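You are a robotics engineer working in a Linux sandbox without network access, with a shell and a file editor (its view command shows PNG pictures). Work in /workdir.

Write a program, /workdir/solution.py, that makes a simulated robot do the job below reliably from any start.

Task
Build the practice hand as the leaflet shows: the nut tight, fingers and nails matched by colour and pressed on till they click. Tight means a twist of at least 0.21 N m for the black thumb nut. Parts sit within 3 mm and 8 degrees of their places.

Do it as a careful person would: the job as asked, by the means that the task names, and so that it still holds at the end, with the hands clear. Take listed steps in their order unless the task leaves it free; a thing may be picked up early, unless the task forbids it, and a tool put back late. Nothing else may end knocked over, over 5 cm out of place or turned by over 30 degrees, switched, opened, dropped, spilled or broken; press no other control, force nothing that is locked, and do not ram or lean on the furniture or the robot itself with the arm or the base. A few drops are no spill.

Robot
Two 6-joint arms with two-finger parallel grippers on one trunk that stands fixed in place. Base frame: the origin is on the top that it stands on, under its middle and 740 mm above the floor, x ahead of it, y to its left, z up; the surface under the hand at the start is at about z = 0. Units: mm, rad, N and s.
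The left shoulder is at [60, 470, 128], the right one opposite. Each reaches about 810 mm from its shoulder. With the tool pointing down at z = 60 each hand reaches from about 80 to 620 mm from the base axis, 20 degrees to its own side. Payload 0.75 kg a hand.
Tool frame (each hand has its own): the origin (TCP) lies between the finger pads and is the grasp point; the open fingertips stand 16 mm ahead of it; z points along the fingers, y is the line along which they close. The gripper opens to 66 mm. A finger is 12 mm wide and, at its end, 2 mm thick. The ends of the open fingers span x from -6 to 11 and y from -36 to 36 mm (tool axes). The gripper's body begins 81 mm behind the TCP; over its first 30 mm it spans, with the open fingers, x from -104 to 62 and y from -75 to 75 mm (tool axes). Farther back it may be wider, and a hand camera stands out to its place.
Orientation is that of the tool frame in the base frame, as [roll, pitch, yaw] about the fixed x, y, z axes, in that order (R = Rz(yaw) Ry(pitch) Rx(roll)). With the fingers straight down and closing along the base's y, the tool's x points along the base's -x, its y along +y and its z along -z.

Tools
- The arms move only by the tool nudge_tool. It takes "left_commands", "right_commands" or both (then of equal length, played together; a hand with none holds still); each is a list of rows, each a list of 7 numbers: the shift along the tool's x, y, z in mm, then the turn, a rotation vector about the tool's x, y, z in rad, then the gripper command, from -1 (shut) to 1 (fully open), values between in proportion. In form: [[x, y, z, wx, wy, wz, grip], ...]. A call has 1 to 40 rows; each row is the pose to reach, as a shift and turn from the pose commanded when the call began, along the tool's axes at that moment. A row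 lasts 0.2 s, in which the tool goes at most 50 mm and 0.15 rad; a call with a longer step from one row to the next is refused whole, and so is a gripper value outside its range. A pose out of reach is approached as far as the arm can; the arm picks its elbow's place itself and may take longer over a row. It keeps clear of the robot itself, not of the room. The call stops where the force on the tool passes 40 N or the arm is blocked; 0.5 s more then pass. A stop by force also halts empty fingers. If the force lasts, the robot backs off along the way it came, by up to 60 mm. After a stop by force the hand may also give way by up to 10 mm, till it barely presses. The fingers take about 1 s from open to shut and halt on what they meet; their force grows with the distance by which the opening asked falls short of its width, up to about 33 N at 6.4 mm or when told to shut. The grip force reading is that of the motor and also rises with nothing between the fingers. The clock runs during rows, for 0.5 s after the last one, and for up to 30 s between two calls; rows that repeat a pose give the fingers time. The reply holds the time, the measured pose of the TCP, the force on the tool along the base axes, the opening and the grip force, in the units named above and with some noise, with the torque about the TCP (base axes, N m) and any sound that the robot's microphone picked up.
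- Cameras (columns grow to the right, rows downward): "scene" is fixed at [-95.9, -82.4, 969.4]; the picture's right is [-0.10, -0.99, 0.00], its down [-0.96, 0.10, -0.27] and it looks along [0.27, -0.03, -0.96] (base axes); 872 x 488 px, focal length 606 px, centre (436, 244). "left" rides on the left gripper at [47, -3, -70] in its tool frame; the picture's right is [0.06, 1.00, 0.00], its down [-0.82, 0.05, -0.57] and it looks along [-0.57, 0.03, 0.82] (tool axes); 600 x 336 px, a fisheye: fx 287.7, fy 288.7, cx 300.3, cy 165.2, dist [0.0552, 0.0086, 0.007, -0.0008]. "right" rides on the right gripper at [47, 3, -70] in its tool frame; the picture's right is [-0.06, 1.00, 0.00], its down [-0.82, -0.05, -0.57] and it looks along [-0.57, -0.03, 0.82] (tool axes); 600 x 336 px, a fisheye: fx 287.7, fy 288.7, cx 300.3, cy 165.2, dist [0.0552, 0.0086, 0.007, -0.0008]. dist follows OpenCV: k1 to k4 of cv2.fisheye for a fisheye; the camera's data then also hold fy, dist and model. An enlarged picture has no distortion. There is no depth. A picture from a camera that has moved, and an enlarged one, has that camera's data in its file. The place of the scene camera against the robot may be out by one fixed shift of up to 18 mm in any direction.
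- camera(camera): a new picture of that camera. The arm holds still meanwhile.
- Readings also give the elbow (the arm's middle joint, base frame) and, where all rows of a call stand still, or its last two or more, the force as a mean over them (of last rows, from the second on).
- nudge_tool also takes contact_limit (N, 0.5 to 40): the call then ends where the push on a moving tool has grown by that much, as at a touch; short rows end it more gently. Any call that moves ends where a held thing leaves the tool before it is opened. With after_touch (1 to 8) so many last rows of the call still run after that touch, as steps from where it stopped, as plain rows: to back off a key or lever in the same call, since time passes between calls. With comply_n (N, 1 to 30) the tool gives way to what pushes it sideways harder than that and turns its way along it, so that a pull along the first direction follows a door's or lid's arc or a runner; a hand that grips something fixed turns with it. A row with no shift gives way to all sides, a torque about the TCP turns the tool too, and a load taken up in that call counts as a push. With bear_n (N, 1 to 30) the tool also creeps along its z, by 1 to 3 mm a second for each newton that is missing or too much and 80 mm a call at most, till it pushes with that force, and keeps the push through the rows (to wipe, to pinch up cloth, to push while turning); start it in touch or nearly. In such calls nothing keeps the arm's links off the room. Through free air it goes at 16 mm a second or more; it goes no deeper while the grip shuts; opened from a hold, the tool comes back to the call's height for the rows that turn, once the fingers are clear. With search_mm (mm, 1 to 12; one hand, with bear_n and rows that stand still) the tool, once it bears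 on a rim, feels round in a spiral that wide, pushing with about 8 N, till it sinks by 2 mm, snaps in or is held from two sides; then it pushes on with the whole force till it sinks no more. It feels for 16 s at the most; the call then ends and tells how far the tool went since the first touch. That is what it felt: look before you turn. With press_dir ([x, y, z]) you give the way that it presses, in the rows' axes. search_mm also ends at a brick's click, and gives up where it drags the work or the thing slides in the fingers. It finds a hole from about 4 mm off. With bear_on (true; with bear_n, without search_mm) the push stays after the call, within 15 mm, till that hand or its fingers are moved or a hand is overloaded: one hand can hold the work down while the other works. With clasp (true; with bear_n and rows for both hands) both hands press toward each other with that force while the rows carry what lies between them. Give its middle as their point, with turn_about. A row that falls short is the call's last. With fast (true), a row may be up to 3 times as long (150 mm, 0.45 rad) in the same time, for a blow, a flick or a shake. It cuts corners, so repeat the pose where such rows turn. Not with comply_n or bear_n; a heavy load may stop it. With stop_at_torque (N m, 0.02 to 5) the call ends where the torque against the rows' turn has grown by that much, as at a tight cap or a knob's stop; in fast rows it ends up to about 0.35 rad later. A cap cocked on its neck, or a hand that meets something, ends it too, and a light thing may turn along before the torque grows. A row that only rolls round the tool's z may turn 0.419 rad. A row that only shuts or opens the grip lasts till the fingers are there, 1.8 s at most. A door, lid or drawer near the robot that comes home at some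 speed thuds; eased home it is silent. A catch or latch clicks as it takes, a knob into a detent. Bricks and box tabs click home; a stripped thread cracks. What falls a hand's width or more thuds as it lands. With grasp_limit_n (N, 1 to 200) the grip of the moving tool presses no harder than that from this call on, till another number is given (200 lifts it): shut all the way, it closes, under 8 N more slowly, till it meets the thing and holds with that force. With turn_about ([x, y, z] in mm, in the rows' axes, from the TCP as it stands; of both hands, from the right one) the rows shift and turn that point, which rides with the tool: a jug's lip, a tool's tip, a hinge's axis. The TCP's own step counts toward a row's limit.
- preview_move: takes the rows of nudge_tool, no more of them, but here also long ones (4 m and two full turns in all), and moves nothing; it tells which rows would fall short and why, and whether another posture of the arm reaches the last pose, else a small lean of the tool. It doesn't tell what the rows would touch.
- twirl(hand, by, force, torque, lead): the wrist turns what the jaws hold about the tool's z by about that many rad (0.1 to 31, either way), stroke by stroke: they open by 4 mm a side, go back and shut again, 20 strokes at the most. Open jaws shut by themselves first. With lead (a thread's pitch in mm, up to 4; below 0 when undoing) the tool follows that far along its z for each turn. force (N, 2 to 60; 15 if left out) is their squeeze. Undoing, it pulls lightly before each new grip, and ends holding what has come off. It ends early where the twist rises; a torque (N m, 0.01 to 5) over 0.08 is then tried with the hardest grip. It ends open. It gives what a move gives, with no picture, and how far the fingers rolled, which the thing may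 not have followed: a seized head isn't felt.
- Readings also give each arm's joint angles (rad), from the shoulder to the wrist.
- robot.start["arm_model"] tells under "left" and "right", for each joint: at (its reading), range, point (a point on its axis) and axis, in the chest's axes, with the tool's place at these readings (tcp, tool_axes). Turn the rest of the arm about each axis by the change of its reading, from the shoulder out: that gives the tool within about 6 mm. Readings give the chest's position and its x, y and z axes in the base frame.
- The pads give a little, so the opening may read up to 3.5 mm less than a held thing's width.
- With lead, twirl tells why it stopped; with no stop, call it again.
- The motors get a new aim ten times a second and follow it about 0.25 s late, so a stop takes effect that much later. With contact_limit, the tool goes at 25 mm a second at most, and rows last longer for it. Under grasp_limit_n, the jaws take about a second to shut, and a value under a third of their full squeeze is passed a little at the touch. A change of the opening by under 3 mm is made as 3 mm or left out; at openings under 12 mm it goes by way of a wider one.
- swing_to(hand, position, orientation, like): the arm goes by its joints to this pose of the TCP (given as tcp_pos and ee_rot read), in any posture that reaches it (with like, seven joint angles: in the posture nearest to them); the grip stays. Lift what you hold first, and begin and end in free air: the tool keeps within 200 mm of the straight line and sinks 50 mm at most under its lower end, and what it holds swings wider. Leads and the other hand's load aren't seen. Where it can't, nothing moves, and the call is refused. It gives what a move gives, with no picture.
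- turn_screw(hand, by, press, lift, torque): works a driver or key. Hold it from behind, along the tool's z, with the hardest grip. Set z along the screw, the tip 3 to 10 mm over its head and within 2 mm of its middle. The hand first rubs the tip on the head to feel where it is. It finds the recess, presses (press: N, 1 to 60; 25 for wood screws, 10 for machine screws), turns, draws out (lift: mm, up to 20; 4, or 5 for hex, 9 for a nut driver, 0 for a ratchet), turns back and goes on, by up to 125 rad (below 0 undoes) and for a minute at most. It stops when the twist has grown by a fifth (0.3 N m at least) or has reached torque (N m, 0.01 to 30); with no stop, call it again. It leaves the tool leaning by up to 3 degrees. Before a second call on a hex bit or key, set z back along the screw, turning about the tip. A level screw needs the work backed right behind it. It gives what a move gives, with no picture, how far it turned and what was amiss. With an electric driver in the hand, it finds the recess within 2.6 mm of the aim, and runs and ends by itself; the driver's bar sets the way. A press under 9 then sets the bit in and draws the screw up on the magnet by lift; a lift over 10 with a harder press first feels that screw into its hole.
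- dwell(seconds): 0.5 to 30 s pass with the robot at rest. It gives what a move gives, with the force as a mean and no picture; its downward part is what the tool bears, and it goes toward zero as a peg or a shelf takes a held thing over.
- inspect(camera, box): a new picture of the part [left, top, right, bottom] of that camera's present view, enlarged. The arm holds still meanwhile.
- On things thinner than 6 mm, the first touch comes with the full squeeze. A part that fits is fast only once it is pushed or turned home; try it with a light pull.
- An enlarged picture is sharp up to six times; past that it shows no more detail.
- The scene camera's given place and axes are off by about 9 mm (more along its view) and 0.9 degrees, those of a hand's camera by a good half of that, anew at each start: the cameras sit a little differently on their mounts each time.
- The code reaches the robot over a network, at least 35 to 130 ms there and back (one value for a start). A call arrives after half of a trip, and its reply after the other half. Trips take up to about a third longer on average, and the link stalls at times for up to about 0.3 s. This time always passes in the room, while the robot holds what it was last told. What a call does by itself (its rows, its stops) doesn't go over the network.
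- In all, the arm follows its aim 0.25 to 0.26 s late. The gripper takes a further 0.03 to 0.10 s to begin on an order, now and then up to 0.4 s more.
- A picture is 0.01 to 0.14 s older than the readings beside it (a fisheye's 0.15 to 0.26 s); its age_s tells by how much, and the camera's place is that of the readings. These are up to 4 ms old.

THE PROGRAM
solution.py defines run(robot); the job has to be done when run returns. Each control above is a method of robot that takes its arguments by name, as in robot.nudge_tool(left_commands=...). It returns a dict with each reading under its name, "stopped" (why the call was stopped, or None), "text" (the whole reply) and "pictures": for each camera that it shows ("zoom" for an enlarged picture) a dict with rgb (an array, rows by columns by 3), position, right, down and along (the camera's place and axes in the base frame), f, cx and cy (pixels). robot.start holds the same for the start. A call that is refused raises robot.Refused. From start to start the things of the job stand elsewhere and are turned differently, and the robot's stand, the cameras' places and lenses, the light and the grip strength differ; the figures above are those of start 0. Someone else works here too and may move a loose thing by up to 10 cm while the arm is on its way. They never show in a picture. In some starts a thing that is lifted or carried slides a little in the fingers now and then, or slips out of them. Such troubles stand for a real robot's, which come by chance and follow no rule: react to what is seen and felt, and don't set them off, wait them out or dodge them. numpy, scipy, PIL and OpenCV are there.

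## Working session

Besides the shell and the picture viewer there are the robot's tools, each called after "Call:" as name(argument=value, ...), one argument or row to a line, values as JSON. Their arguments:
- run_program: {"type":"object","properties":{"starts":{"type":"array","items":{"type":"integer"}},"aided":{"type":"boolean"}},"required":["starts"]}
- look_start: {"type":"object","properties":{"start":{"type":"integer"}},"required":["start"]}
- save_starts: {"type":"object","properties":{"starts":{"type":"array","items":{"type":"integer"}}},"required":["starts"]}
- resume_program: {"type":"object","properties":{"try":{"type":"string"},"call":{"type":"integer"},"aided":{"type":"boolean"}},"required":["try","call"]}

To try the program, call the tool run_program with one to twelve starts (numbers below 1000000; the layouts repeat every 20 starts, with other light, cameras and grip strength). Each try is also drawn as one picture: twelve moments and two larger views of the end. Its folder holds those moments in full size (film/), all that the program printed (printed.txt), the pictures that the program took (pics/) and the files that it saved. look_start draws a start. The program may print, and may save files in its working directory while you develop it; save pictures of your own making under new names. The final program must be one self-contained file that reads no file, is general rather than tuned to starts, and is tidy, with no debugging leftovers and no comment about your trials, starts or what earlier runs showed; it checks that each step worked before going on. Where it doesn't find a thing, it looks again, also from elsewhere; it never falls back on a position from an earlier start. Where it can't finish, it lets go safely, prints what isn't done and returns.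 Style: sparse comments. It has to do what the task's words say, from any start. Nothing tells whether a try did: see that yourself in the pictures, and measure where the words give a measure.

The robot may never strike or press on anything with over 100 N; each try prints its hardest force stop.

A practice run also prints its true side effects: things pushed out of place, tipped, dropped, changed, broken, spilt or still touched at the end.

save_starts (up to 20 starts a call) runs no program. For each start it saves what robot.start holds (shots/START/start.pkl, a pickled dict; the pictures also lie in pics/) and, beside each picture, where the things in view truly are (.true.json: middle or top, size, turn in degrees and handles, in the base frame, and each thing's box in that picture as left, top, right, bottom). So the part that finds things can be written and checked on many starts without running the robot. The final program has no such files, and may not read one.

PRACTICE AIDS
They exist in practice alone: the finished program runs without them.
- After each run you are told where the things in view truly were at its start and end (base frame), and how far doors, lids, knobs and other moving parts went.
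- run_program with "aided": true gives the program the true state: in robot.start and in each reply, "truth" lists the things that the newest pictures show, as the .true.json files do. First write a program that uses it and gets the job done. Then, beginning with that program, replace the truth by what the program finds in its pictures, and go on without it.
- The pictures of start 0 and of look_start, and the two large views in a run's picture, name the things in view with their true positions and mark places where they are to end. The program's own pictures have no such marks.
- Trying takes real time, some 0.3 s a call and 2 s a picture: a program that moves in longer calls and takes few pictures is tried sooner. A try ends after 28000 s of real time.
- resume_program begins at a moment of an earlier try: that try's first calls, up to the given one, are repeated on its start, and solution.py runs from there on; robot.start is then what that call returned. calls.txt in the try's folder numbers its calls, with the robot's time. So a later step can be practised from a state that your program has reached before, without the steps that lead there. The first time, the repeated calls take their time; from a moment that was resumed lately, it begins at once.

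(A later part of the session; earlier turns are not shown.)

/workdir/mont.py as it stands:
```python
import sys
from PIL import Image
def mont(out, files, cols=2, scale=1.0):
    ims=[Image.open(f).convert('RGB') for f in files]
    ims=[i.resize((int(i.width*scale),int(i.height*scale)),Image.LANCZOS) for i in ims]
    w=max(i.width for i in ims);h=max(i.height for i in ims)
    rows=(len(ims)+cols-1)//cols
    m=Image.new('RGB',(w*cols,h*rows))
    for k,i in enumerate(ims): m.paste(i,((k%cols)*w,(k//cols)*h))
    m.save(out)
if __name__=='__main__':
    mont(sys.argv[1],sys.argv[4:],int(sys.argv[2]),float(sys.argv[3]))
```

View /workdir/v/a.png

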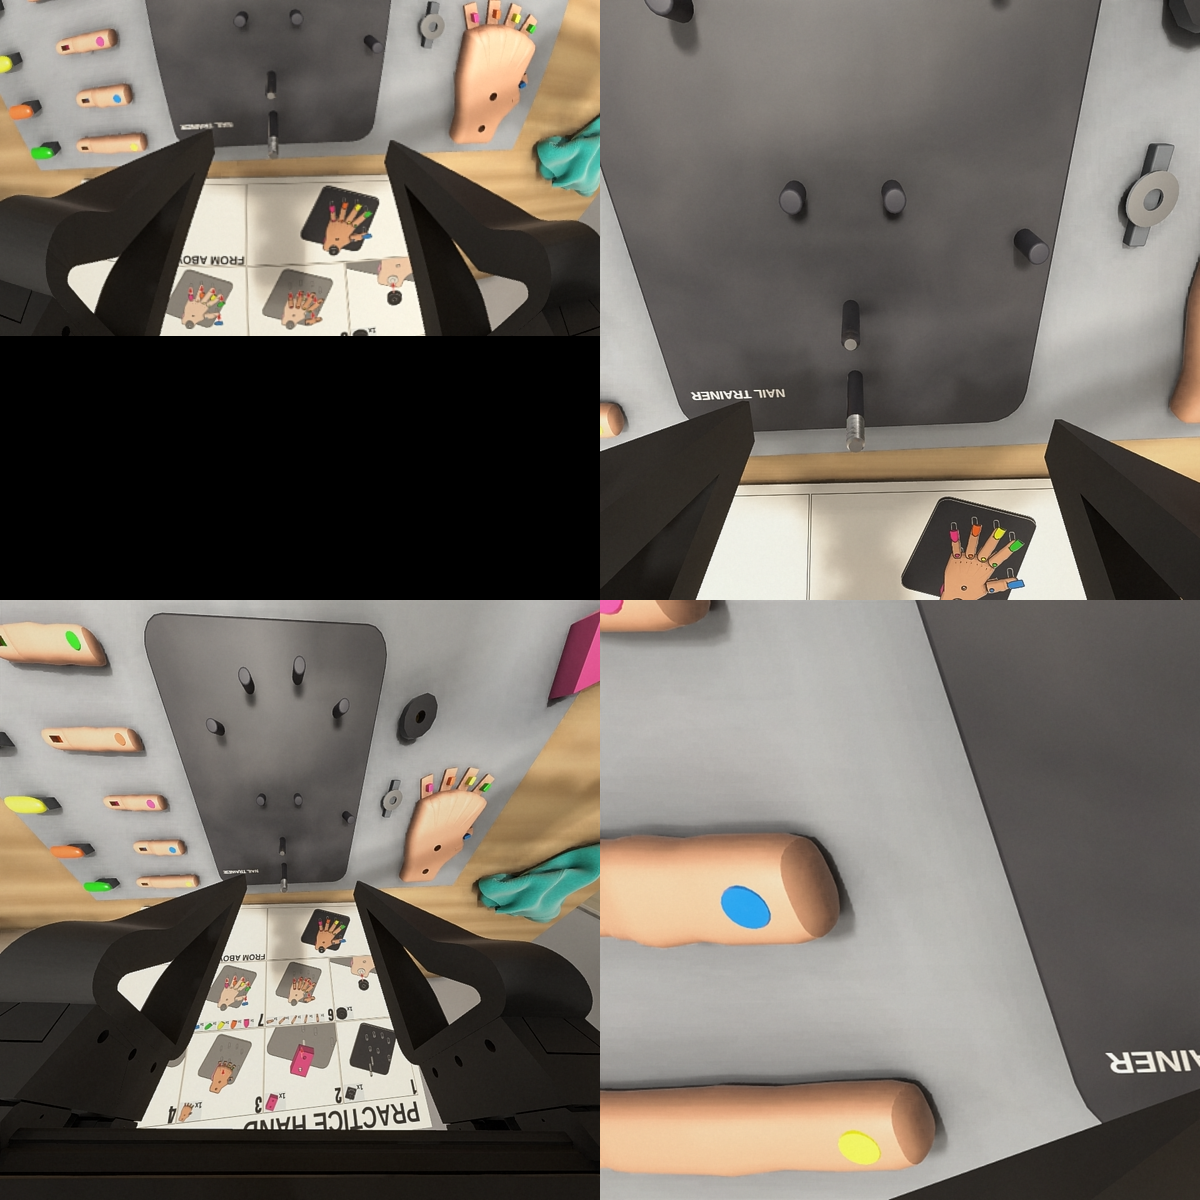

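```bash
mkdir -p /workdir/dev; cd /workdir/dev; cat > kin.py <<'E'
import numpy as np
from scipy.spatial.transform import Rotation as Rot
def rotv(v): return Rot.from_rotvec(v).as_matrix()
def logr(R): return Rot.from_matrix(R).as_rotvec()
def pose(R=np.eye(3), p=(0,0,0)):
    T=np.eye(4); T[:3,:3]=R; T[:3,3]=p; return T
def inv(T): return pose(T[:3,:3].T, -T[:3,:3].T@T[:3,3])
def rz(a): return rotv([0,0,a])
def ry(a): return rotv([0,a,0])
def rx(a): return rotv([a,0,0])
SH={'left':np.array([60,470,128.]),'right':np.array([60,-470,128.])}
SG={'left':np.array([-1,1,1,1,1,-1.]),'right':np.array([1,1,1,1,1,1.])}
def fk(h,q,jac=False):
    q=np.asarray(q)*SG[h]
    p=SH[h].copy(); ax=[];pt=[]
    R=rz(q[0]); ax.append([0,0,1]);pt.append(p)
    ax.append(R[:,1]);pt.append(p); R=R@ry(q[1])
    p=p+R@[60,0,300]; ax.append(R[:,1]);pt.append(p); R=R@ry(q[2])
    p=p+R@[0,0,300]; ax.append(R[:,2]);pt.append(p); R=R@rz(q[3])
    ax.append(R[:,1]);pt.append(p); R=R@ry(q[4])
    ax.append(R[:,2]);pt.append(p); R=R@rz(q[5])
    p=p+R@[0,0,200]
    T=pose(R,p)
    if not jac: return T
    ax=np.array(ax,float)*SG[h][:,None]
    return T,np.vstack([np.cross(ax,p-np.array(pt)).T,ax.T])
def ik(h,T,q):
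    q=np.array(q,float)
    for _ in range(30):
        F,J=fk(h,q,True)
        e=np.r_[T[:3,3]-F[:3,3],logr(T[:3,:3]@F[:3,:3].T)]
        d=np.linalg.solve(J,e); q+=d*min(1,.3/max(abs(d).max(),1e-9))
        if abs(d).max()<1e-7: break
    return q
def rpose(r,h): return pose(Rot.from_euler('xyz',r[h+'_ee_rot']).as_matrix(), r[h+'_tcp_pos'])
def rq(r,h): return np.array(r[h+'_joint angles'])[[0,1,3,4,5,6]]
E
python3 -c "
from kin import *
import pickle
np.set_printoptions(precision=4,suppress=True,linewidth=160)
for i in (0,1,2,8,19):
  s=pickle.load(open(f'../shots/{i}/start.pkl','rb'))
  for h in ('left','right'):
    T=rpose(s,h); F=fk(h,rq(s,h)); print(h,T[:3,3]-F[:3,3],logr(T[:3,:3]@F[:3,:3].T), rq(s,h))
    p=s['pictures'][h]; C=pose(np.array([p['right'],p['down'],p['along']]).T,p['position']); print('   cam',(inv(T)@C)[:3].ravel())
s=pickle.load(open(f'../shots/0/start.pkl','rb'))
for h in ('left','right'):
  print(fk(h,rq(s,h),True)[1][3:].T); print(np.array(s['arm_model'][h]['axis']))
"
```

```text
left [-0.9149  0.0022  0.3317] [-0.0001  0.0019 -0.0014] [1.115 0.752 0.435 0.002 1.97  1.114]
   cam [  0.0597  -0.8165  -0.5742  47.5878   0.9982   0.0498   0.0331  -2.7478   0.0016  -0.5752   0.8181 -70.4162]
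right [-0.061   0.0554  0.1043] [-0.0012 -0.0011  0.0004] [ 0.29  -0.304  1.574  0.     1.88   0.29 ]
   cam [ -0.0598  -0.8165  -0.5744  46.9861   0.9983  -0.049   -0.0343   2.9693  -0.0001  -0.5754   0.8179 -69.4839]
left [0.186  0.1619 0.6969] [-0.001  -0.0007  0.0025] [1.112 0.705 0.525 0.    1.929 1.11 ]
   cam [  0.0588  -0.8166  -0.5743  47.4936   0.9982   0.0485   0.0332  -2.2493   0.0007  -0.5752   0.8181 -70.1096]
right [-0.6008  0.0095  0.6356] [-0.0003 -0.0002 -0.0004] [ 0.339 -0.19   1.689 -0.002  1.653  0.339]
   cam [ -0.0588  -0.8162  -0.5748  46.9263   0.9982  -0.0483  -0.0332   2.6856  -0.0006  -0.5757   0.8177 -69.1966]
left [-0.3953  0.6716  0.3549] [ 0.0004 -0.0004  0.0014] [ 0.002 -0.07   1.73   0.     1.491  0.   ]
   cam [  0.0606  -0.8163  -0.5744  46.9318   0.9982   0.0501   0.0341  -2.8989   0.0009  -0.5754   0.8179 -70.1816]
right [-0.29   -0.0301 -0.1256] [ 0.0009 -0.0007 -0.001 ] [ 0.405 -0.255  1.541  0.002  1.861  0.403]
   cam [ -0.0594  -0.8169  -0.5736  47.3447   0.9982  -0.0478  -0.0351   2.7161   0.0013  -0.5747   0.8183 -69.6626]
left [-0.3199  0.8702  0.0226] [ 0.0036 -0.0024 -0.0008] [ 0.002 -0.068  1.731 -0.002  1.491  0.002]
   cam [  0.0609  -0.8179  -0.5722  46.9069   0.9982   0.0496   0.0354  -2.9149  -0.0006  -0.5732   0.8193 -70.6392]
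right [-0.6098  0.071   0.2906] [ 0.0007 -0.0011  0.0006] [ 0.614 -0.286  1.461  0.     1.974  0.611]
   cam [ -0.0596  -0.817   -0.5736  47.14     0.9982  -0.0486  -0.0346   2.3178   0.0003  -0.5745   0.8184 -69.6739]
left [0.0284 0.5765 0.7848] [-0.0004 -0.0006  0.0024] [0.967 0.644 0.628 0.    1.883 0.965]
   cam [  0.0602  -0.8173  -0.5731  47.1935   0.9982   0.0484   0.0358  -2.1375  -0.0014  -0.5742   0.8187 -70.1979]
right [ 0.1362 -0.3244  0.376 ] [ 0.001  -0.0025 -0.0004] [ 0.641 -0.157  1.51   0.     1.798  0.639]
   cam [ -0.0585  -0.8174  -0.5731  46.7421   0.9983  -0.0482  -0.0329   2.7557  -0.0007  -0.5742   0.8188 -69.2805]
[[-0.     -0.     -1.    ]
 [ 0.8979  0.4402  0.    ]
 [ 0.8979  0.4402  0.    ]
 [ 0.4082 -0.8326  0.3744]
 [ 0.8976  0.4408  0.0019]
 [ 0.0051 -0.0146  0.9999]]
[[ 0.      0.     -1.    ]
 [ 0.8982  0.4396  0.    ]
 [ 0.      0.      0.    ]
 [ 0.8982  0.4396  0.    ]
 [-0.4076  0.8329 -0.3745]
 [ 0.8984  0.4391 -0.0013]
 [ 0.008  -0.0136  0.9999]]
[[ 0.      0.      1.    ]
 [-0.286   0.9582  0.    ]
 [-0.286   0.9582  0.    ]
 [ 0.9152  0.2731  0.2963]
 [-0.286   0.9582  0.    ]
 [-0.0081 -0.0024 -1.    ]]
[[ 0.      0.      1.    ]
 [-0.2864  0.9581  0.    ]
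 [ 0.      0.      0.    ]
 [-0.2864  0.9581  0.    ]
 [ 0.9153  0.2736  0.2956]
 [-0.2862  0.9582 -0.0007]
 [-0.008  -0.0031 -1.    ]]
```

```bash
cd /workdir/dev; sed -i "s/'left':np.array(\[-1,1,1,1,1,-1.\])/'left':np.array([-1,1,1,-1,1,-1.])/" kin.py
cat > base.py <<'E'
import pickle
class Dev:
    def __init__(s,robot):
        s.r=robot; s.last=robot.start; s.log=[]; s.pics=[]
        s.cmd={h:rpose(s.last,h) for h in ('left','right')}
        s.g={'left':1,'right':1}
    def rec(s,r,**k):
        if 'left_tcp_pos' in r: s.last=r
        s.log.append(dict({a:b for a,b in r.items() if a!='pictures'},**k)); return r
    def swing(s,h,T):
        r=s.r.swing_to(hand=h,position=T[:3,3].tolist(),orientation=Rot.from_matrix(T[:3,:3]).as_euler('xyz').tolist())
        s.cmd[h]=T.copy(); return s.rec(r,kind='swing',h=h,cmd=T.copy())
    def rows(s,h,Ts,tag=None,**k):
        I=inv(s.cmd[h]); rows=[]
        for T in Ts:
            D=I@T; rows.append([*D[:3,3].tolist(),*logr(D[:3,:3]).tolist(),s.g[h]])
        r=s.r.nudge_tool(**{h+'_commands':rows},**k); s.cmd[h]=Ts[-1].copy()
        if r['stopped']: print('STOP',r['stopped'])
        return s.rec(r,kind='rows',h=h,cmd=Ts[-1].copy(),tag=tag)
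    def line(s,h,T,step=30,hold=0,**k):
        A=s.cmd[h]; w=logr(T[:3,:3]@A[:3,:3].T); d=T[:3,3]-A[:3,3]
        n=int(max(np.linalg.norm(d)/step,np.linalg.norm(w)/.12))+1
        return s.rows(h,[pose(rotv(w*i/n)@A[:3,:3],A[:3,3]+d*i/n) for i in range(1,n+1)]+[T]*hold,**k)
    def zoom(s,cam,box,tag=None):
        p=s.r.inspect(camera=cam,box=[int(b) for b in box])['pictures']['zoom']
        s.pics.append(dict(p,cam=cam,box=box,tag=tag,last={a:b for a,b in s.last.items() if a not in('pictures',)})); return p
    def save(s):
        pickle.dump(s.log,open('log.pkl','wb'))
        if s.pics: pickle.dump(s.pics,open('pics.pkl','wb'))
DOWN=np.diag([-1.,1,-1])
def down(x,y,z,yaw=0): return pose(rz(yaw)@DOWN,[x,y,z])
E
cat > t1.py <<'E'
def run(robot):
    d=Dev(robot)
    for h,P in (('right',(260,-60,130)),('left',(200,150,100))):
        T=down(*P); r=d.swing(h,T); print(r['text'])
        q0=ik(h,T,rq(r,h))
        for j in range(6):
            st=[.004,.004,.004,.01,.008,.01][j]
            for k in list(range(1,8))+list(range(6,-8,-1))+list(range(-6,1)):
                q=q0.copy(); q[j]+=k*st
                d.rows(h,[fk(h,q)]*2,tag=(j,k,q))
        d.swing(h,down(300,400*(1 if h=='left' else -1),250))
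    d.save()
E
cat kin.py base.py t1.py > ../solution.py
```

```text
(no output)
```

Call:
run_program(
  starts=[9],
  aided=true,
)

```text
start 9: the program ran to its end; ended at 343 s after 340 calls; force stops 0; side effects: none; picture: runs/004_start9/film.png
truly, at the start (base frame, mm): black trainer plate middle [231.0, -41.0, 44.0], turned -90.0 degrees; pink wrist block middle [110.0, 251.0, 18.0], turned -155.0 degrees; practice palm middle [275.0, 179.0, 19.0], turned -90.0 degrees; wrist washer middle [233.0, 94.0, 17.0], turned -90.0 degrees; black thumb nut middle [163.0, 93.0, 16.0], turned -90.0 degrees; practice thumb middle [287.0, -198.0, 16.0], turned 58.0 degrees; index finger middle [131.0, -207.0, 16.0], turned 24.0 degrees; middle finger middle [340.0, -211.0, 16.0], turned 8.0 degrees; ring finger middle [183.0, -209.0, 16.0], turned -8.0 degrees; little finger middle [235.0, -200.0, 16.0], turned -24.0 degrees; blue false nail middle [185.0, -304.0, 22.0], turned 58.0 degrees; green false nail middle [339.0, -302.0, 22.0], turned 24.0 degrees; yellow false nail middle [235.0, -302.0, 22.0], turned 8.0 degrees; orange false nail middle [288.0, -301.0, 22.0], turned -8.0 degrees; pink false nail middle [133.0, -304.0, 22.0], turned -24.0 degrees; teal face towel middle [375.0, 419.0, 22.0], its own corners [[468.0, 492.0, 5.0], [379.0, 391.0, 3.0], [439.0, 387.0, 14.0], [277.0, 532.0, 3.0]], 24% lying open
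truly, at the end (base frame, mm): black trainer plate middle [231.0, -41.0, 44.0], turned -90.0 degrees; pink wrist block middle [110.0, 251.0, 18.0], turned -155.0 degrees; practice palm middle [275.0, 179.0, 19.0], turned -90.0 degrees; wrist washer middle [233.0, 94.0, 17.0], turned -90.0 degrees; black thumb nut middle [163.0, 93.0, 16.0], turned -90.0 degrees; practice thumb middle [287.0, -198.0, 16.0], turned 58.0 degrees; index finger middle [131.0, -207.0, 16.0], turned 24.0 degrees; middle finger middle [340.0, -211.0, 16.0], turned 8.0 degrees; ring finger middle [183.0, -209.0, 16.0], turned -8.0 degrees; little finger middle [235.0, -200.0, 16.0], turned -24.0 degrees; blue false nail middle [185.0, -304.0, 22.0], turned 58.0 degrees; green false nail middle [339.0, -302.0, 22.0], turned 24.0 degrees; yellow false nail middle [235.0, -302.0, 22.0], turned 8.0 degrees; orange false nail middle [288.0, -301.0, 22.0], turned -8.0 degrees; pink false nail middle [133.0, -304.0, 22.0], turned -24.0 degrees; teal face towel middle [375.0, 419.0, 22.0], its own corners [[468.0, 492.0, 5.0], [379.0, 391.0, 3.0], [439.0, 387.0, 14.0], [277.0, 532.0, 3.0]], 24% lying open
t: 1.5
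left_tcp_pos: [395.6, 469.6, 204.5]
left_ee_rot: [-3.142, -0.009, 3.141]
left_force: [1.2, -0.5, 1.0]
left_torque: [-0.02, 0.13, -0.03]
left_width: 65.9
left_grasp_force: 0.1
left_joint angles: [0.002, -0.068, 0.0, 1.73, 0.0, 1.491, 0.0]
left_elbow: [99.1, 470.0, 431.1]
right_tcp_pos: [259.0, -64.9, 125.0]
right_ee_rot: [-3.122, -0.009, -3.14]
right_force: [-5.7, -12.6, -2.2]
right_torque: [-0.29, 0.2, 0.02]
right_width: 65.9
right_grasp_force: 0.1
right_joint angles: [1.114, 0.363, 0.0, 1.419, 0.0, 1.382, 1.112]
right_elbow: [132.0, -324.2, 387.0]
chest position: [-0.2, 0.2, 128.1]
chest axes: [[1.0, 0.0, 0.0], [0.0, 1.0, 0.0], [0.0, 0.0, 1.0]]
t: 173.5
left_tcp_pos: [201.1, 151.2, 100.2]
left_ee_rot: [3.14, -0.003, 3.138]
left_force: [2.4, -2.2, 5.9]
left_torque: [0.32, 0.06, -0.06]
left_width: 65.9
left_grasp_force: 0.1
left_joint angles: [1.152, 0.058, 0.0, 1.941, 0.003, 1.148, 1.147]
left_elbow: [90.7, 400.0, 424.0]
right_tcp_pos: [303.3, -398.9, 243.9]
right_ee_rot: [-3.135, -0.021, 3.138]
right_force: [8.3, 3.1, 2.8]
right_torque: [0.14, -0.3, -0.01]
right_width: 65.9
right_grasp_force: 0.0
right_joint angles: [0.284, -0.333, 0.0, 1.862, 0.0, 1.635, 0.288]
right_elbow: [19.9, -482.0, 431.0]
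chest position: [-0.2, 0.2, 128.1]
chest axes: [[1.0, 0.0, 0.0], [0.0, 1.0, 0.0], [0.0, 0.0, 1.0]]
```

```bash
cd /workdir/dev; python3 -c "import matplotlib; print(matplotlib.__version__)"; cat > an1.py <<'E'
from kin import *
import pickle,sys
np.set_printoptions(precision=1,suppress=True,linewidth=200)
L=pickle.load(open('../runs/004_start9/log.pkl','rb'))
for e in L:
    if e['kind']!='rows' or e['h']!='right': continue
    h=e['h']; j,k,qc=e['tag']
    if j==0 and k==1: q0=qc.copy(); q0[0]-=.004
    q=ik(h,rpose(e,h),qc); J=fk(h,q,True)[1]
    F=np.array(e.get(h+'_mean force',e[h+'_force']))
    tau=J.T@np.r_[F/1000,e[h+'_torque']]
    if j in(0,1,2,4): print(j,k,(qc-q0)[j].round(3),(q-q0)*1000,(qc-q)*1000,np.round(tau*100))
E
python3 an1.py
```

```text
0 1 0.004 [ 2.   3.3 14.3 -0.5 -0.6  0.5] [  2.   -3.3 -14.3   0.5   0.6  -0.5] [ -7.  -2. 237.   6. 209.  -3.]
0 2 0.008 [ 5.3  4.3 12.8 -0.6 -0.  -0.3] [  2.7  -4.3 -12.8   0.6   0.    0.3] [-51.  14. 231. -20. 192.   4.]
0 3 0.012 [ 9.1  4.7 11.5 -0.5  0.9  0.6] [  2.9  -4.7 -11.5   0.5  -0.9  -0.6] [-30.  72. 329. -10. 234.   2.]
0 4 0.016 [14.   5.  11.4 -1.  -2.9  0.6] [  2.   -5.  -11.4   1.    2.9  -0.6] [ -3. -21.  87.  -1. 101.   1.]
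0 5 0.02 [19.   4.4 12.3 -1.1 -3.2 -0.5] [  1.   -4.4 -12.3   1.1   3.2   0.5] [-27. -61.  66.  -9. 106.   1.]
0 6 0.024 [22.8  5.  11.3 -1.  -2.8  3.3] [  1.2  -5.  -11.3   1.    2.8  -3.3] [-57.  30. 284. -24. 202.  -1.]
0 7 0.028 [27.1  6.7  9.8 -2.4 -2.5  1. ] [ 0.9 -6.7 -9.8  2.4  2.5 -1. ] [-52.  76. 290. -12. 168.   3.]
0 6 0.024 [27.1  5.7 10.3 -2.4 -2.   1. ] [ -3.1  -5.7 -10.3   2.4   2.   -1. ] [  8. 111. 446.  16. 265.   4.]
0 5 0.02 [23.3  4.9 10.9 -2.4 -1.8  1.1] [ -3.3  -4.9 -10.9   2.4   1.8  -1.1] [ 47. -49.  50.  18.  89.  -3.]
0 4 0.016 [19.4  7.3  7.1 -2.9 -1.8  2.3] [-3.4 -7.3 -7.1  2.9  1.8 -2.3] [ 33. -54.  14.  17.  64.   3.]
0 3 0.012 [16.   6.7  8.  -2.9 -2.1 -1. ] [-4.  -6.7 -8.   2.9  2.1  1. ] [-17. -44.  82.  -7.  88.   3.]
0 2 0.008 [ 8.   8.8  4.4 -0.6  3.8 -2.5] [ 0.  -8.8 -4.4  0.6 -3.8  2.5] [-21.  67. 305. -19. 185.   1.]
0 1 0.004 [ 4.8  9.   4.8 -0.6  3.3 -1.7] [-0.8 -9.  -4.8  0.6 -3.3  1.7] [ 51.  64. 275.  17. 165.   2.]
0 0 0.0 [ 2.1  9.6  3.9 -0.6  3.6 -3.5] [-2.1 -9.6 -3.9  0.6 -3.6  3.5] [ -5. -79. -34.  -5.  38.  -3.]
0 -1 -0.004 [-1.2  8.2  7.5 -1.5 -1.2 -0.5] [-2.8 -8.2 -7.5  1.5  1.2  0.5] [ -18. -124. -180.   -3.  -53.    2.]
0 -2 -0.008 [-4.6  8.9  6.6 -1.1 -2.  -2.8] [-3.4 -8.9 -6.6  1.1  2.   2.8] [ -26. -181. -224.  -17.  -57.   -1.]
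0 -3 -0.012 [-8.7  9.5  6.1 -1.1 -2.1 -0.9] [-3.3 -9.5 -6.1  1.1  2.1  0.9] [  31. -138. -223.   16.  -80.    5.]
0 -4 -0.016 [-10.    9.9   5.8  -2.4  -1.7  -1. ] [-6.  -9.9 -5.8  2.4  1.7  1. ] [ 48.  54. 179.  30.  88.  -2.]
0 -5 -0.02 [-15.4  10.3   5.6  -3.3   2.2  -1.2] [ -4.6 -10.3  -5.6   3.3  -2.2   1.2] [ 21. -21.  61.   4.  75.  -4.]
0 -6 -0.024 [-20.   10.6   5.4  -2.4   0.2   0. ] [ -4.  -10.6  -5.4   2.4  -0.2  -0. ] [ 30. -77. -41.   8.  30.  -1.]
0 -7 -0.028 [-24.2   9.7   6.7  -2.9  -3.8  -1. ] [-3.8 -9.7 -6.7  2.9  3.8  1. ] [  43. -126. -187.   14.  -56.   -1.]
0 -6 -0.024 [-22.9  10.7   5.5  -3.7  -1.8   4.4] [ -1.1 -10.7  -5.5   3.7   1.8  -4.4] [-30. -27. -46. -19. -11.  -6.]
0 -5 -0.02 [-19.6  11.4   5.9  -2.4  -3.3   3.5] [ -0.4 -11.4  -5.9   2.4   3.3  -3.5] [ 19. -77. -67.   6.   7.   2.]
0 -4 -0.016 [-17.6   9.7   7.8  -2.4  -3.5   3.4] [ 1.6 -9.7 -7.8  2.4  3.5 -3.4] [-36. -58.  26. -15.  65.   3.]
0 -3 -0.012 [-13.1  10.    7.6  -3.3  -4.1   3.1] [  1.1 -10.   -7.6   3.3   4.1  -3.1] [-57. -73. -84. -23.  -8.   2.]
0 -2 -0.008 [-7.8  9.9  8.8 -3.3 -5.2  3.4] [-0.2 -9.9 -8.8  3.3  5.2 -3.4] [ -46.  -94. -103.  -21.  -14.   -5.]
0 -1 -0.004 [-5.5 10.1  8.6 -2.4 -4.7  1.5] [  1.5 -10.1  -8.6   2.4   4.7  -1.5] [-41. -19.  38. -18.  54.   5.]
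0 0 0.0 [-1.6 10.9  7.3 -2.4 -4.2  2.4] [  1.6 -10.9  -7.3   2.4   4.2  -2.4] [-16. -55. -63.  -8.  -1.  -3.]
1 1 0.004 [-1.2 12.7  3.8  0.4  3.2  2.2] [ 1.2 -8.7 -3.8 -0.4 -3.2 -2.2] [-30. 126. 389. -24. 225.  -2.]
1 2 0.008 [-1.1 13.   3.4  0.4  3.4  2.3] [ 1.1 -5.  -3.4 -0.4 -3.4 -2.3] [-40.  12. 225. -29. 176.  -5.]
1 3 0.012 [-0.6 17.5  4.9 -0.9  0.   3.1] [ 0.6 -5.5 -4.9  0.9 -0.  -3.1] [-28. 104. 370. -11. 216.  -2.]
1 4 0.016 [-0.3 21.2  5.  -0.8  3.   3.3] [ 0.3 -5.2 -5.   0.8 -3.  -3.3] [-56. -99.  -2. -21.  67.  -2.]
1 5 0.02 [-0.9 21.4  7.  -0.9 -3.7  2.8] [ 0.9 -1.4 -7.   0.9  3.7 -2.8] [ -27. -197. -203.  -12.  -34.   -1.]
1 6 0.024 [-0.4 27.4  7.  -1.2  0.1  3.2] [ 0.4 -3.4 -7.   1.2 -0.1 -3.2] [  6.  59. 311.   4. 186.   2.]
1 7 0.028 [-0.4 31.2  6.3 -0.7  0.7  3.1] [ 0.4 -3.2 -6.3  0.7 -0.7 -3.1] [-12. -78.  72.  -6. 112.  -2.]
1 6 0.024 [-0.3 31.6  6.  -0.7  0.6  3.2] [ 0.3 -7.6 -6.   0.7 -0.6 -3.2] [-20.  -8. 203.  -8. 150.  -1.]
1 5 0.02 [ 0.1 32.   5.3 -1.5  2.6  3.7] [ -0.1 -12.   -5.3   1.5  -2.6  -3.7] [ -8. -67.   6.  -5.  57.   0.]
1 4 0.016 [-0.7 32.6  4.4  0.3  3.8  2.6] [  0.7 -16.6  -4.4  -0.3  -3.8  -2.6] [-16.  -8.  14. -13.   4.   0.]
1 3 0.012 [-0.1 31.4  6.3  1.2  1.3  3. ] [  0.1 -19.4  -6.3  -1.2  -1.3  -3. ] [  31.  -43. -140.    4.  -77.   -1.]
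1 2 0.008 [-0.7 31.5  6.   1.1  1.4  2.3] [  0.7 -23.5  -6.   -1.1  -1.4  -2.3] [  29.  -13. -159.   18.  -96.   -3.]
1 1 0.004 [-0.5 31.2  5.8  1.1  1.9  2.5] [  0.5 -27.2  -5.8  -1.1  -1.9  -2.5] [-30. 219. 306.  -6. 104.   3.]
1 0 0.0 [-0.6 31.5  4.7  1.1  2.8  2.4] [  0.6 -31.5  -4.7  -1.1  -2.8  -2.4] [-49. 140.  59. -23. -24.  -2.]
1 -1 -0.004 [-0.5 30.9  5.   1.1  3.1  2.5] [  0.5 -34.9  -5.   -1.1  -3.1  -2.5] [ 12. 182.  69.  -0. -60.   2.]
1 -2 -0.008 [-0.1 30.8  4.5  2.5  3.2  2.7] [  0.1 -38.8  -4.5  -2.5  -3.2  -2.7] [  17.   78. -210.    2. -184.    4.]
1 -3 -0.012 [-0.8 27.4  5.7  1.5  2.8  0.2] [  0.8 -39.4  -5.7  -1.5  -2.8  -0.2] [   8.   53. -282.   14. -227.    1.]
1 -4 -0.016 [-0.8 27.2  5.3  0.6  2.9  0.4] [  0.8 -43.2  -5.3  -0.6  -2.9  -0.4] [ -22.  145. -104.    2. -143.   -0.]
1 -5 -0.02 [-0.2 26.4  5.1  0.6  1.7  1.1] [  0.2 -46.4  -5.1  -0.6  -1.7  -1.1] [   8.  223.    3.   12. -121.   -2.]
1 -6 -0.024 [-0.3 19.2  6.  -0.  -2.3  1.2] [  0.3 -43.2  -6.    0.    2.3  -1.2] [  42.   51. -282.   16. -221.    3.]
1 -7 -0.028 [-0.8 17.4  5.4  0.9 -1.7  0.5] [  0.8 -45.4  -5.4  -0.9   1.7  -0.5] [ -10.  174.  -56.   -6. -145.    3.]
1 -6 -0.024 [-0.8 17.2  4.7  0.9 -0.8  0.5] [  0.8 -41.2  -4.7  -0.9   0.8  -0.5] [ -29.   83. -171.  -17. -164.    1.]
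1 -5 -0.02 [-0.6 17.6  3.3  0.4 -1.2  0.8] [  0.6 -37.6  -3.3  -0.4   1.2  -0.8] [  45.  103. -170.   15. -186.   -2.]
1 -4 -0.016 [-0.1 17.4  4.7  0.4 -2.3  1.4] [  0.1 -33.4  -4.7  -0.4   2.3  -1.4] [ -25.   16. -220.  -11. -168.   -2.]
1 -3 -0.012 [ 0.4 16.6  5.6 -1.4 -3.3  2.2] [ -0.4 -28.6  -5.6   1.4   3.3  -2.2] [   1.    7. -140.   11. -117.   -1.]
1 -2 -0.008 [ 0.6 16.3  5.6 -1.4 -3.1  2.4] [ -0.6 -24.3  -5.6   1.4   3.1  -2.4] [-46.  38. -98. -12. -87.   1.]
1 -1 -0.004 [ 0.3 17.1  1.5 -1.4  4.8  2.1] [ -0.3 -21.1  -1.5   1.4  -4.8  -2.1] [ 11.  55. 183.   9. 108.   2.]
1 0 0.0 [ 0.2 17.4  0.6 -1.4  5.3  2. ] [ -0.2 -17.4  -0.6   1.4  -5.3  -2. ] [-19. -21.  -8.  -3.  22.   3.]
2 1 0.004 [-0.1 16.6  2.2 -0.5  2.7  1.5] [  0.1 -16.6   1.8   0.5  -2.7  -1.5] [ 40. -59. -40.  18.  12.  -1.]
2 2 0.008 [ 0.3 16.8  7.7 -1.4 -1.2  2.1] [ -0.3 -16.8   0.3   1.4   1.2  -2.1] [ -40. -195. -316.  -23. -124.   -4.]
2 3 0.012 [ 1.3 17.   8.2 -1.8 -0.9  2.2] [ -1.3 -17.    3.8   1.8   0.9  -2.2] [ -23. -149. -230.    2. -122.   -2.]
2 4 0.016 [ 1.7 15.8 12.8 -1.8 -2.1  2.6] [ -1.7 -15.8   3.2   1.8   2.1  -2.6] [  10. -123. -237.   -5. -137.    1.]
2 5 0.02 [ 0.9 16.5 20.4  0.1 -0.6  0.2] [ -0.9 -16.5  -0.4  -0.1   0.6  -0.2] [ -42. -114. -270.  -26. -128.    2.]
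2 6 0.024 [ 1.5 17.  20.3 -2.6 -0.1  1.2] [ -1.5 -17.    3.7   2.6   0.1  -1.2] [ -32. -129. -195.   -7.  -97.   -2.]
2 7 0.028 [ 2.2 16.1 23.5 -1.7 -1.9  1.7] [ -2.2 -16.1   4.5   1.7   1.9  -1.7] [  22. -138. -147.   -2.  -63.   -1.]
2 6 0.024 [ 1.4 15.7 24.6 -0.3  1.4  0.7] [ -1.4 -15.7  -0.6   0.3  -1.4  -0.7] [ -22.  -86. -163.  -17.  -75.   -4.]
2 5 0.02 [ 1.4 15.9 25.  -0.3  0.8  0.7] [ -1.4 -15.9  -5.    0.3  -0.8  -0.7] [-13.  32.  98.  -3.  57.   2.]
2 4 0.016 [ 1.8 16.3 23.   0.3  3.7  3. ] [ -1.8 -16.3  -7.   -0.3  -3.7  -3. ] [-28.  59.  79. -22.  54.   3.]
2 3 0.012 [ 1.7 16.3 20.9 -0.7  3.2  1. ] [ -1.7 -16.3  -8.9   0.7  -3.2  -1. ] [  2. 163. 348.  12. 191.   1.]
2 2 0.008 [ 1.7 17.4 14.2 -0.3  5.6  0.9] [ -1.7 -17.4  -6.2   0.3  -5.6  -0.9] [ 36. 135. 378.  24. 207.   2.]
2 1 0.004 [ 1.5 16.6 14.5 -1.3  3.5  1. ] [ -1.5 -16.6 -10.5   1.3  -3.5  -1. ] [ -2. 154. 332.   4. 182.  -4.]
2 0 0.0 [ 0.9 17.4  4.7  0.9  3.4  1.2] [ -0.9 -17.4  -4.7  -0.9  -3.4  -1.2] [ -3. 121. 199.  -6.  99.   3.]
2 -1 -0.004 [ 0.8 17.7  3.6  0.   3.8  1.3] [ -0.8 -17.7  -7.6  -0.   -3.8  -1.3] [-31. 135. 355.  -5. 230.   3.]
2 -2 -0.008 [ 1.1 17.2 -2.2 -1.4  3.9  0.7] [ -1.1 -17.2  -5.8   1.4  -3.9  -0.7] [  3. 158. 356.   8. 175.   2.]
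2 -3 -0.012 [ 0.2 17.3 -3.4  1.3  4.  -0.7] [ -0.2 -17.3  -8.6  -1.3  -4.    0.7] [ 34. 180. 361.   7. 177.   3.]
2 -4 -0.016 [ 0.8 17.7 -7.4 -1.5  4.1  1.7] [ -0.8 -17.7  -8.6   1.5  -4.1  -1.7] [ 12. 151. 332.  16. 186.  -0.]
2 -5 -0.02 [  0.6  18.  -14.5  -2.    5.    0.4] [ -0.6 -18.   -5.5   2.   -5.   -0.4] [-14. 144. 324.   1. 177.  -0.]
2 -6 -0.024 [  1.   18.3 -15.9  -3.8   5.3   1.1] [ -1.  -18.3  -8.1   3.8  -5.3  -1.1] [-16. 185. 352.   4. 194.   1.]
2 -7 -0.028 [  0.4  17.6 -19.9  -2.    1.8   1.3] [ -0.4 -17.6  -8.1   2.   -1.8  -1.3] [ 16. 129. 318.  -0. 190.  -0.]
2 -6 -0.024 [ -0.1  17.5 -20.4  -1.1   0.6   0.7] [  0.1 -17.5  -3.6   1.1  -0.6  -0.7] [   8. -108. -151.   -3.  -39.    3.]
2 -5 -0.02 [ -0.1  17.5 -20.2  -1.1   0.3   0.7] [  0.1 -17.5   0.2   1.1  -0.3  -0.7] [ -18. -101. -175.   -6.  -79.   -0.]
2 -4 -0.016 [ -0.1  17.4 -13.5  -0.7  -2.5   0.7] [  0.1 -17.4  -2.5   0.7   2.5  -0.7] [  29. -132. -288.   10. -146.   -0.]
2 -3 -0.012 [-0.7 18.1 -9.5 -0.2 -3.6 -1. ] [  0.7 -18.1  -2.5   0.2   3.6   1. ] [  13.  -65. -128.    6.  -70.   -0.]
2 -2 -0.008 [ 0.1 17.8 -7.7 -2.9 -2.  -0.9] [ -0.1 -17.8  -0.3   2.9   2.    0.9] [ -20.  -61. -168.   -5. -122.    0.]
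2 -1 -0.004 [ 0.1 17.2 -6.  -2.9 -3.  -0.9] [ -0.1 -17.2   2.    2.9   3.    0.9] [ -48. -140. -241.  -12. -113.    3.]
2 0 0.0 [-0.5 18.1 -5.3 -1.1  0.7 -0.9] [  0.5 -18.1   5.3   1.1  -0.7   0.9] [   8. -139. -202.   -4. -114.    3.]
4 1 0.008 [-0.1 17.5  6.3 -1.4 -0.4 -1.5] [  0.1 -17.5  -6.3   1.4   8.4   1.5] [ -34.  -98. -273.  -12. -162.    2.]
4 2 0.016 [-2.4 17.3  6.5  0.8 10.7 -4.4] [  2.4 -17.3  -6.5  -0.8   5.3   4.4] [ 40.  76.  41.   8. -30.   1.]
4 3 0.024 [-2.3 17.6  6.2 -1.8 18.3 -3.8] [  2.3 -17.6  -6.2   1.8   5.7   3.8] [-34.  40.  66.  -6.   9.  -0.]
4 4 0.032 [-2.4 18.7  5.2  0.5 29.4 -4.7] [  2.4 -18.7  -5.2  -0.5   2.6   4.7] [ 12.  87. 214.  -5.  95.  -4.]
4 5 0.04 [-1.9 17.8  6.2 -1.7 36.  -3.9] [  1.9 -17.8  -6.2   1.7   4.    3.9] [-45.  41. 104. -12.  38.  -0.]
4 6 0.048 [-1.4 17.4  8.5 -1.4 35.4 -5.5] [  1.4 -17.4  -8.5   1.4  12.6   5.5] [ -29. -127. -312.   -7. -181.   -2.]
4 7 0.056 [-1.  16.9  8.3  0.2 49.2 -3.8] [  1.  -16.9  -8.3  -0.2   6.8   3.8] [22. 24. 54.  2.  3. -0.]
4 6 0.048 [-1.  16.8  8.1  0.2 49.5 -3.8] [  1.  -16.8  -8.1  -0.2  -1.5   3.8] [ 15.  62. 186.  -2.  91.   2.]
4 5 0.04 [-0.6 17.5  6.6 -1.6 49.3 -2.9] [  0.6 -17.5  -6.6   1.6  -9.3   2.9] [ -8. 136. 327.   9. 205.   2.]
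4 4 0.032 [-0.6 17.1  6.9 -1.3 37.3 -4.7] [  0.6 -17.1  -6.9   1.3  -5.3   4.7] [-33.  90. 240. -21. 162.  -2.]
4 3 0.024 [-1.  18.4  5.8 -0.5 24.2 -5. ] [  1.  -18.4  -5.8   0.5  -0.2   5. ] [ -36. -103. -147.  -23.  -36.   -4.]
4 2 0.016 [ 0.3 17.7  6.4 -1.9 18.  -5.3] [ -0.3 -17.7  -6.4   1.9  -2.    5.3] [-57.  39.  53. -19.  46.  -1.]
4 1 0.008 [ 0.7 17.1  6.5  0.2 12.7  4. ] [ -0.7 -17.1  -6.5  -0.2  -4.7  -4. ] [-16.  24.  65. -18.  62.  -1.]
4 0 0.0 [ 1.4 17.8  5.8 -0.8  1.1  5. ] [ -1.4 -17.8  -5.8   0.8  -1.1  -5. ] [ -13.  -44. -127.   -8.  -52.    1.]
4 -1 -0.008 [ 1.6 17.9  3.3 -1.3  2.2  5.3] [ -1.6 -17.9  -3.3   1.3 -10.2  -5.3] [-11. 146. 377.  -8. 216.   0.]
4 -2 -0.016 [  1.4  17.3   4.4  -1.1 -12.6   3.2] [ -1.4 -17.3  -4.4   1.1  -3.4  -3.2] [32. 39. 94.  6. 77. -4.]
4 -3 -0.024 [  1.   18.3   2.5  -2.5 -15.7   3.1] [ -1.  -18.3  -2.5   2.5  -8.3  -3.1] [  8.  38. 142.  12. 116.  -2.]
4 -4 -0.032 [  1.   18.2   2.6  -2.6 -31.6   3.1] [ -1.  -18.2  -2.6   2.6  -0.4  -3.1] [  27. -122. -248.    8. -110.   -3.]
4 -5 -0.04 [  1.   18.2   2.6  -2.6 -31.6   3.1] [ -1.  -18.2  -2.6   2.6  -8.4  -3.1] [ 24.  70. 223.   4. 142.  -2.]
4 -6 -0.048 [  1.   18.2   2.8  -0.1 -48.4   4.5] [ -1.  -18.2  -2.8   0.1   0.4  -4.5] [  -5.  -98. -262.    5. -131.    3.]
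4 -7 -0.056 [  0.9  18.    3.5  -0.1 -48.9   4.4] [ -0.9 -18.   -3.5   0.1  -7.1  -4.4] [ 11.  37. 147.   8. 103.   4.]
4 -6 -0.048 [  0.9  18.    3.5  -0.1 -48.9   4.4] [ -0.9 -18.   -3.5   0.1   0.9  -4.4] [ -12. -145. -223.   -4.  -83.   -1.]
4 -5 -0.04 [  0.3  17.9  11.4   0.5 -48.6   3.8] [ -0.3 -17.9 -11.4  -0.5   8.6  -3.8] [-23.  43. 135. -13.  61.   2.]
4 -4 -0.032 [  0.7  17.6  11.9  -0.4 -47.    4.4] [ -0.7 -17.6 -11.9   0.4  15.   -4.4] [ -17.  -30. -159.   -6. -129.    0.]
4 -3 -0.024 [  0.3  16.5  14.2  -2.1 -37.9   2.4] [ -0.3 -16.5 -14.2   2.1  13.9  -2.4] [  16.  -66. -174.    5. -126.    1.]
4 -2 -0.016 [  0.4  17.8   9.4  -0.1 -17.7   4. ] [ -0.4 -17.8  -9.4   0.1   1.7  -4. ] [ 15. 177. 294.  -4. 117.   3.]
4 -1 -0.008 [  0.4  17.8   9.4  -0.1 -17.7   4. ] [ -0.4 -17.8  -9.4   0.1   9.7  -4. ] [ 22. -53. -66.   8. -49.   0.]
4 0 0.0 [ 0.1 17.8  9.9  1.  -4.4  3.4] [ -0.1 -17.8  -9.9  -1.    4.4  -3.4] [ 32.  86. 178.   8.  70.   5.]Traceback (most recent call last):
  File "<string>", line 1, in <module>
    import matplotlib; print(matplotlib.__version__)
    ^^^^^^^^^^^^^^^^^
ModuleNotFoundError: No module named 'matplotlib'
```

```bash
cd /workdir/dev; cat > cam.py <<'E'
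FISH=dict(f=287.7,fy=288.7,cx=300.3,cy=165.2,dist=[0.0552,0.0086,0.007,-0.0008])
def fish_px(c,u,v):
    r=max(np.hypot(u,v),1e-9); t=np.arctan(r); k=c['dist']
    d=t*(1+k[0]*t**2+k[1]*t**4+k[2]*t**6+k[3]*t**8)/r
    return c['cx']+c['f']*u*d, c['cy']+c['fy']*v*d
def fish_uv(c,x,y):
    a,b=(x-c['cx'])/c['f'],(y-c['cy'])/c['fy']; d=max(np.hypot(a,b),1e-9); t=d; k=c['dist']
    for _ in range(12): t=d/(1+k[0]*t**2+k[1]*t**4+k[2]*t**6+k[3]*t**8)
    return a*np.tan(t)/d,b*np.tan(t)/d
def box_for(c,u,v,s):
    x0,x1=fish_px(c,u-s,v)[0],fish_px(c,u+s,v)[0]; y=fish_px(c,u,v)[1]
    for _ in range(12):
        y=np.clip(y,5,331); x0=np.clip(x0,0,585); x1=np.clip(x1,x0+12,600)
        P=np.array([fish_uv(c,x,yy) for x in (x0,x1) for yy in (y-5,y+5)]); lo,hi=P.min(0),P.max(0)
        g=c['f']/(1+u*u+v*v+s*s)*.8
        x0+=(u-s-lo[0])*g; x1+=(u+s-hi[0])*g; y+=(v-(lo[1]+hi[1])/2)*g
    y=np.clip(y,5,331); x0=np.clip(x0,0,585); x1=np.clip(x1,x0+12,600)
    return [int(round(k)) for k in (x0,y-5,x1,y+5)]
MOUNT={'left':pose(np.array([[.0597,.9982,0.],[-.8168,.049,-.5748],[-.5738,.0343,.8183]]).T,[47,-2.7,-70]),
       'right':pose(np.array([[-.0597,.9982,0.],[-.8168,-.049,-.5748],[-.5738,-.0343,.8183]]).T,[47,2.7,-70])}
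def campose(p): 
    R=np.array([p['right'],p['down'],p['along']],float).T
    return pose(Rot.from_matrix(R).as_matrix(),p['position'])
E
cat > t2.py <<'E'
def run(robot):
    d=Dev(robot)
    def look(h,tag,targets):
        d.rec(robot.dwell(seconds=1),kind='dwell')
        d.zoom(h,[0,0,600,336],tag)
        C=rpose(d.last,h)@MOUNT[h]
        for P,rad in targets:
            x=(inv(C)@np.r_[P,1])[:3]
            if x[2]<20: continue
            u,v=x[:2]/x[2]
            b=box_for(FISH,u,v,rad/x[2]*np.sqrt(1+u*u+v*v))
            try: d.zoom(h,b,tag)
            except robot.Refused as e: print(b,e)
    th={t['name']:np.array(t['centre']) for t in robot.start['truth']}
    pl=th['black trainer plate']*[1,1,0]
    for k in range(4):
        for j in range(3): d.zoom('scene',[225+k*95,160+j*55,345+k*95,227+j*55],'scene')
    d.line('left',down(300,400,220))
    n=0
    PT=[(pl+[60,0,40],70),(pl+[-60,0,25],80)]
    for x,y,z,yaw in [(-60,0,170,0),(0,-40,130,0.4),(30,0,130,0),(-20,-90,120,1.2),(60,-30,150,2.2),(-60,40,130,-.5),(-100,-20,90,0)]:
        d.line('right',down(pl[0]+x,pl[1]+y,z,yaw)); look('right',f'plate{n}',PT); n+=1
    F=[th[k] for k in ('practice thumb','index finger','middle finger','ring finger','little finger')]
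    N=[th[k+' false nail'] for k in ('blue','green','yellow','orange','pink')]
    for x,y,z,yaw in [(235,-250,130,0),(140,-240,100,0),(235,-200,110,1.57),(235,-300,110,1.57),(235,-260,110,-1.57),(270,-250,130,2.8)]:
        d.line('right',down(pl[0]-231+x,pl[1]+41+y,z,yaw)); look('right',f'fin{n}',[(p,48) for p in F]+[(p,25) for p in N]); n+=1
    d.line('right',down(300,-400,250))
    pa=th['practice palm']; 
    TT=[(pa+[40,0,0],55),(pa+[-45,0,0],60),(th['wrist washer'],25),(th['black thumb nut'],25),(th['pink wrist block'],50)]
    for x,y,z,yaw in [(220,180,160,0),(160,170,110,0),(250,230,120,-1.57),(250,110,130,.9),(300,180,140,-2.8),(110,230,130,-.6)]:
        d.line('left',down(x,y,z,yaw)); look('left',f'palm{n}',TT); n+=1
    d.save()
E
cat kin.py cam.py base.py t2.py > ../solution.py
```

```text
(no output)
```

Call:
run_program(
  starts=[9],
  aided=true,
)

```text
start 9: the program ran to its end; ended at 96 s after 175 calls; force stops 0; side effects: none; picture: runs/005_start9/film.png
truly, at the start (base frame, mm): black trainer plate middle [231.0, -41.0, 44.0], turned -90.0 degrees; pink wrist block middle [110.0, 251.0, 18.0], turned -155.0 degrees; practice palm middle [275.0, 179.0, 19.0], turned -90.0 degrees; wrist washer middle [233.0, 94.0, 17.0], turned -90.0 degrees; black thumb nut middle [163.0, 93.0, 16.0], turned -90.0 degrees; practice thumb middle [287.0, -198.0, 16.0], turned 58.0 degrees; index finger middle [131.0, -207.0, 16.0], turned 24.0 degrees; middle finger middle [340.0, -211.0, 16.0], turned 8.0 degrees; ring finger middle [183.0, -209.0, 16.0], turned -8.0 degrees; little finger middle [235.0, -200.0, 16.0], turned -24.0 degrees; blue false nail middle [185.0, -304.0, 22.0], turned 58.0 degrees; green false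 nail middle [339.0, -302.0, 22.0], turned 24.0 degrees; yellow false nail middle [235.0, -302.0, 22.0], turned 8.0 degrees; orange false nail middle [288.0, -301.0, 22.0], turned -8.0 degrees; pink false nail middle [133.0, -304.0, 22.0], turned -24.0 degrees; teal face towel middle [375.0, 419.0, 22.0], its own corners [[468.0, 492.0, 5.0], [379.0, 391.0, 3.0], [439.0, 387.0, 14.0], [277.0, 532.0, 3.0]], 24% lying open
truly, at the end (base frame, mm): black trainer plate middle [231.0, -41.0, 44.0], turned -90.0 degrees; pink wrist block middle [110.0, 251.0, 18.0], turned -155.0 degrees; practice palm middle [275.0, 179.0, 19.0], turned -90.0 degrees; wrist washer middle [233.0, 94.0, 17.0], turned -90.0 degrees; black thumb nut middle [163.0, 93.0, 16.0], turned -90.0 degrees; practice thumb middle [287.0, -198.0, 16.0], turned 58.0 degrees; index finger middle [131.0, -207.0, 16.0], turned 24.0 degrees; middle finger middle [340.0, -211.0, 16.0], turned 8.0 degrees; ring finger middle [183.0, -209.0, 16.0], turned -8.0 degrees; little finger middle [235.0, -200.0, 16.0], turned -24.0 degrees; blue false nail middle [185.0, -304.0, 22.0], turned 58.0 degrees; green false nail middle [339.0, -302.0, 22.0], turned 24.0 degrees; yellow false nail middle [235.0, -302.0, 22.0], turned 8.0 degrees; orange false nail middle [288.0, -301.0, 22.0], turned -8.0 degrees; pink false nail middle [133.0, -304.0, 22.0], turned -24.0 degrees; hand parts board middle [234.0, -41.0, 11.0], turned -90.0 degrees
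```

```bash
cd /workdir/dev; cat > pv.py <<'E'
import pickle,sys,numpy as np,cv2
def sheet(ims,out,cols=3,labels=None,size=None):
    if size: ims=[cv2.resize(i,(size,int(size*i.shape[0]/i.shape[1])),interpolation=cv2.INTER_AREA) for i in ims]
    h=max(i.shape[0] for i in ims); w=max(i.shape[1] for i in ims); rows=(len(ims)+cols-1)//cols
    m=np.zeros((h*rows,w*cols,3),np.uint8)
    for k,i in enumerate(ims):
        y,x=(k//cols)*h,(k%cols)*w; m[y:y+i.shape[0],x:x+i.shape[1]]=i
        if labels is not None: cv2.putText(m,str(labels[k]),(x+4,y+18),0,.6,(255,255,0),2)
    cv2.imwrite(out,m[:,:,::-1])
if __name__=='__main__':
    P=pickle.load(open(sys.argv[1],'rb')); idx=eval(sys.argv[2])
    sheet([P[i]['rgb'] for i in idx],'/workdir/v/a.png',int(sys.argv[3]),list(idx),int(sys.argv[4]) if len(sys.argv)>4 else None)
E
python3 -c "
import pickle
P=pickle.load(open('../runs/005_start9/pics.pkl','rb'))
import itertools
for k,g in itertools.groupby(enumerate(P),lambda e:e[1]['tag']): print(k,[(i,int(p['f'])) for i,p in g])
"; python3 pv.py ../runs/005_start9/pics.pkl "[12,13,14,18,19,20]" 3 500
```

```text
scene [(0, 4091), (1, 4091), (2, 4091), (3, 4091), (4, 4091), (5, 4091), (6, 4091), (7, 4091), (8, 4091), (9, 4091), (10, 4091), (11, 4091)]
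plate0 [(12, 175), (13, 1101), (14, 696)]
plate1 [(15, 175), (16, 800), (17, 398)]
plate2 [(18, 175), (19, 739), (20, 288)]
plate3 [(21, 175), (22, 848), (23, 661)]
plate4 [(24, 175), (25, 786), (26, 837)]
plate5 [(27, 175), (28, 942), (29, 635)]
plate6 [(30, 175), (31, 775), (32, 546)]
fin7 [(33, 175), (34, 1223), (35, 420), (36, 1437), (37, 701), (38, 981), (39, 1351), (40, 2238), (41, 1886), (42, 2238), (43, 817)]
fin8 [(44, 175), (45, 1367), (46, 815), (47, 1505), (48, 1062), (49, 1229), (50, 1983), (51, 2238), (52, 2238), (53, 2238), (54, 1520)]
fin9 [(55, 175), (56, 939), (57, 746), (58, 795), (59, 850), (60, 952), (61, 616), (62, 633), (63, 689), (64, 693), (65, 519)]
fin10 [(66, 175), (67, 1325), (68, 1136), (69, 1209), (70, 1255), (71, 1342), (72, 1591), (73, 1517), (74, 1717), (75, 1685), (76, 1367)]
fin11 [(77, 175), (78, 547), (79, 564), (80, 535), (81, 632), (82, 596), (83, 2104), (84, 1817), (85, 2135), (86, 2028), (87, 1924)]
fin12 [(88, 175), (89, 579), (90, 978), (91, 434), (92, 912), (93, 753), (94, 2238), (95, 1359), (96, 2201), (97, 1809), (98, 2238)]
palm13 [(99, 175), (100, 1371), (101, 961), (102, 2095), (103, 1419), (104, 506)]
palm14 [(105, 175), (106, 1320), (107, 996), (108, 2234), (109, 1643), (110, 582)]
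palm15 [(111, 175), (112, 1000), (113, 941), (114, 2238), (115, 2238), (116, 597)]
palm16 [(117, 175), (118, 1226), (119, 934), (120, 1662), (121, 1148), (122, 801)]
palm17 [(123, 175), (124, 878), (125, 998), (126, 1591), (127, 1730), (128, 1520)]
palm18 [(129, 175), (130, 874), (131, 997), (132, 1621), (133, 1757), (134, 1524)]
```

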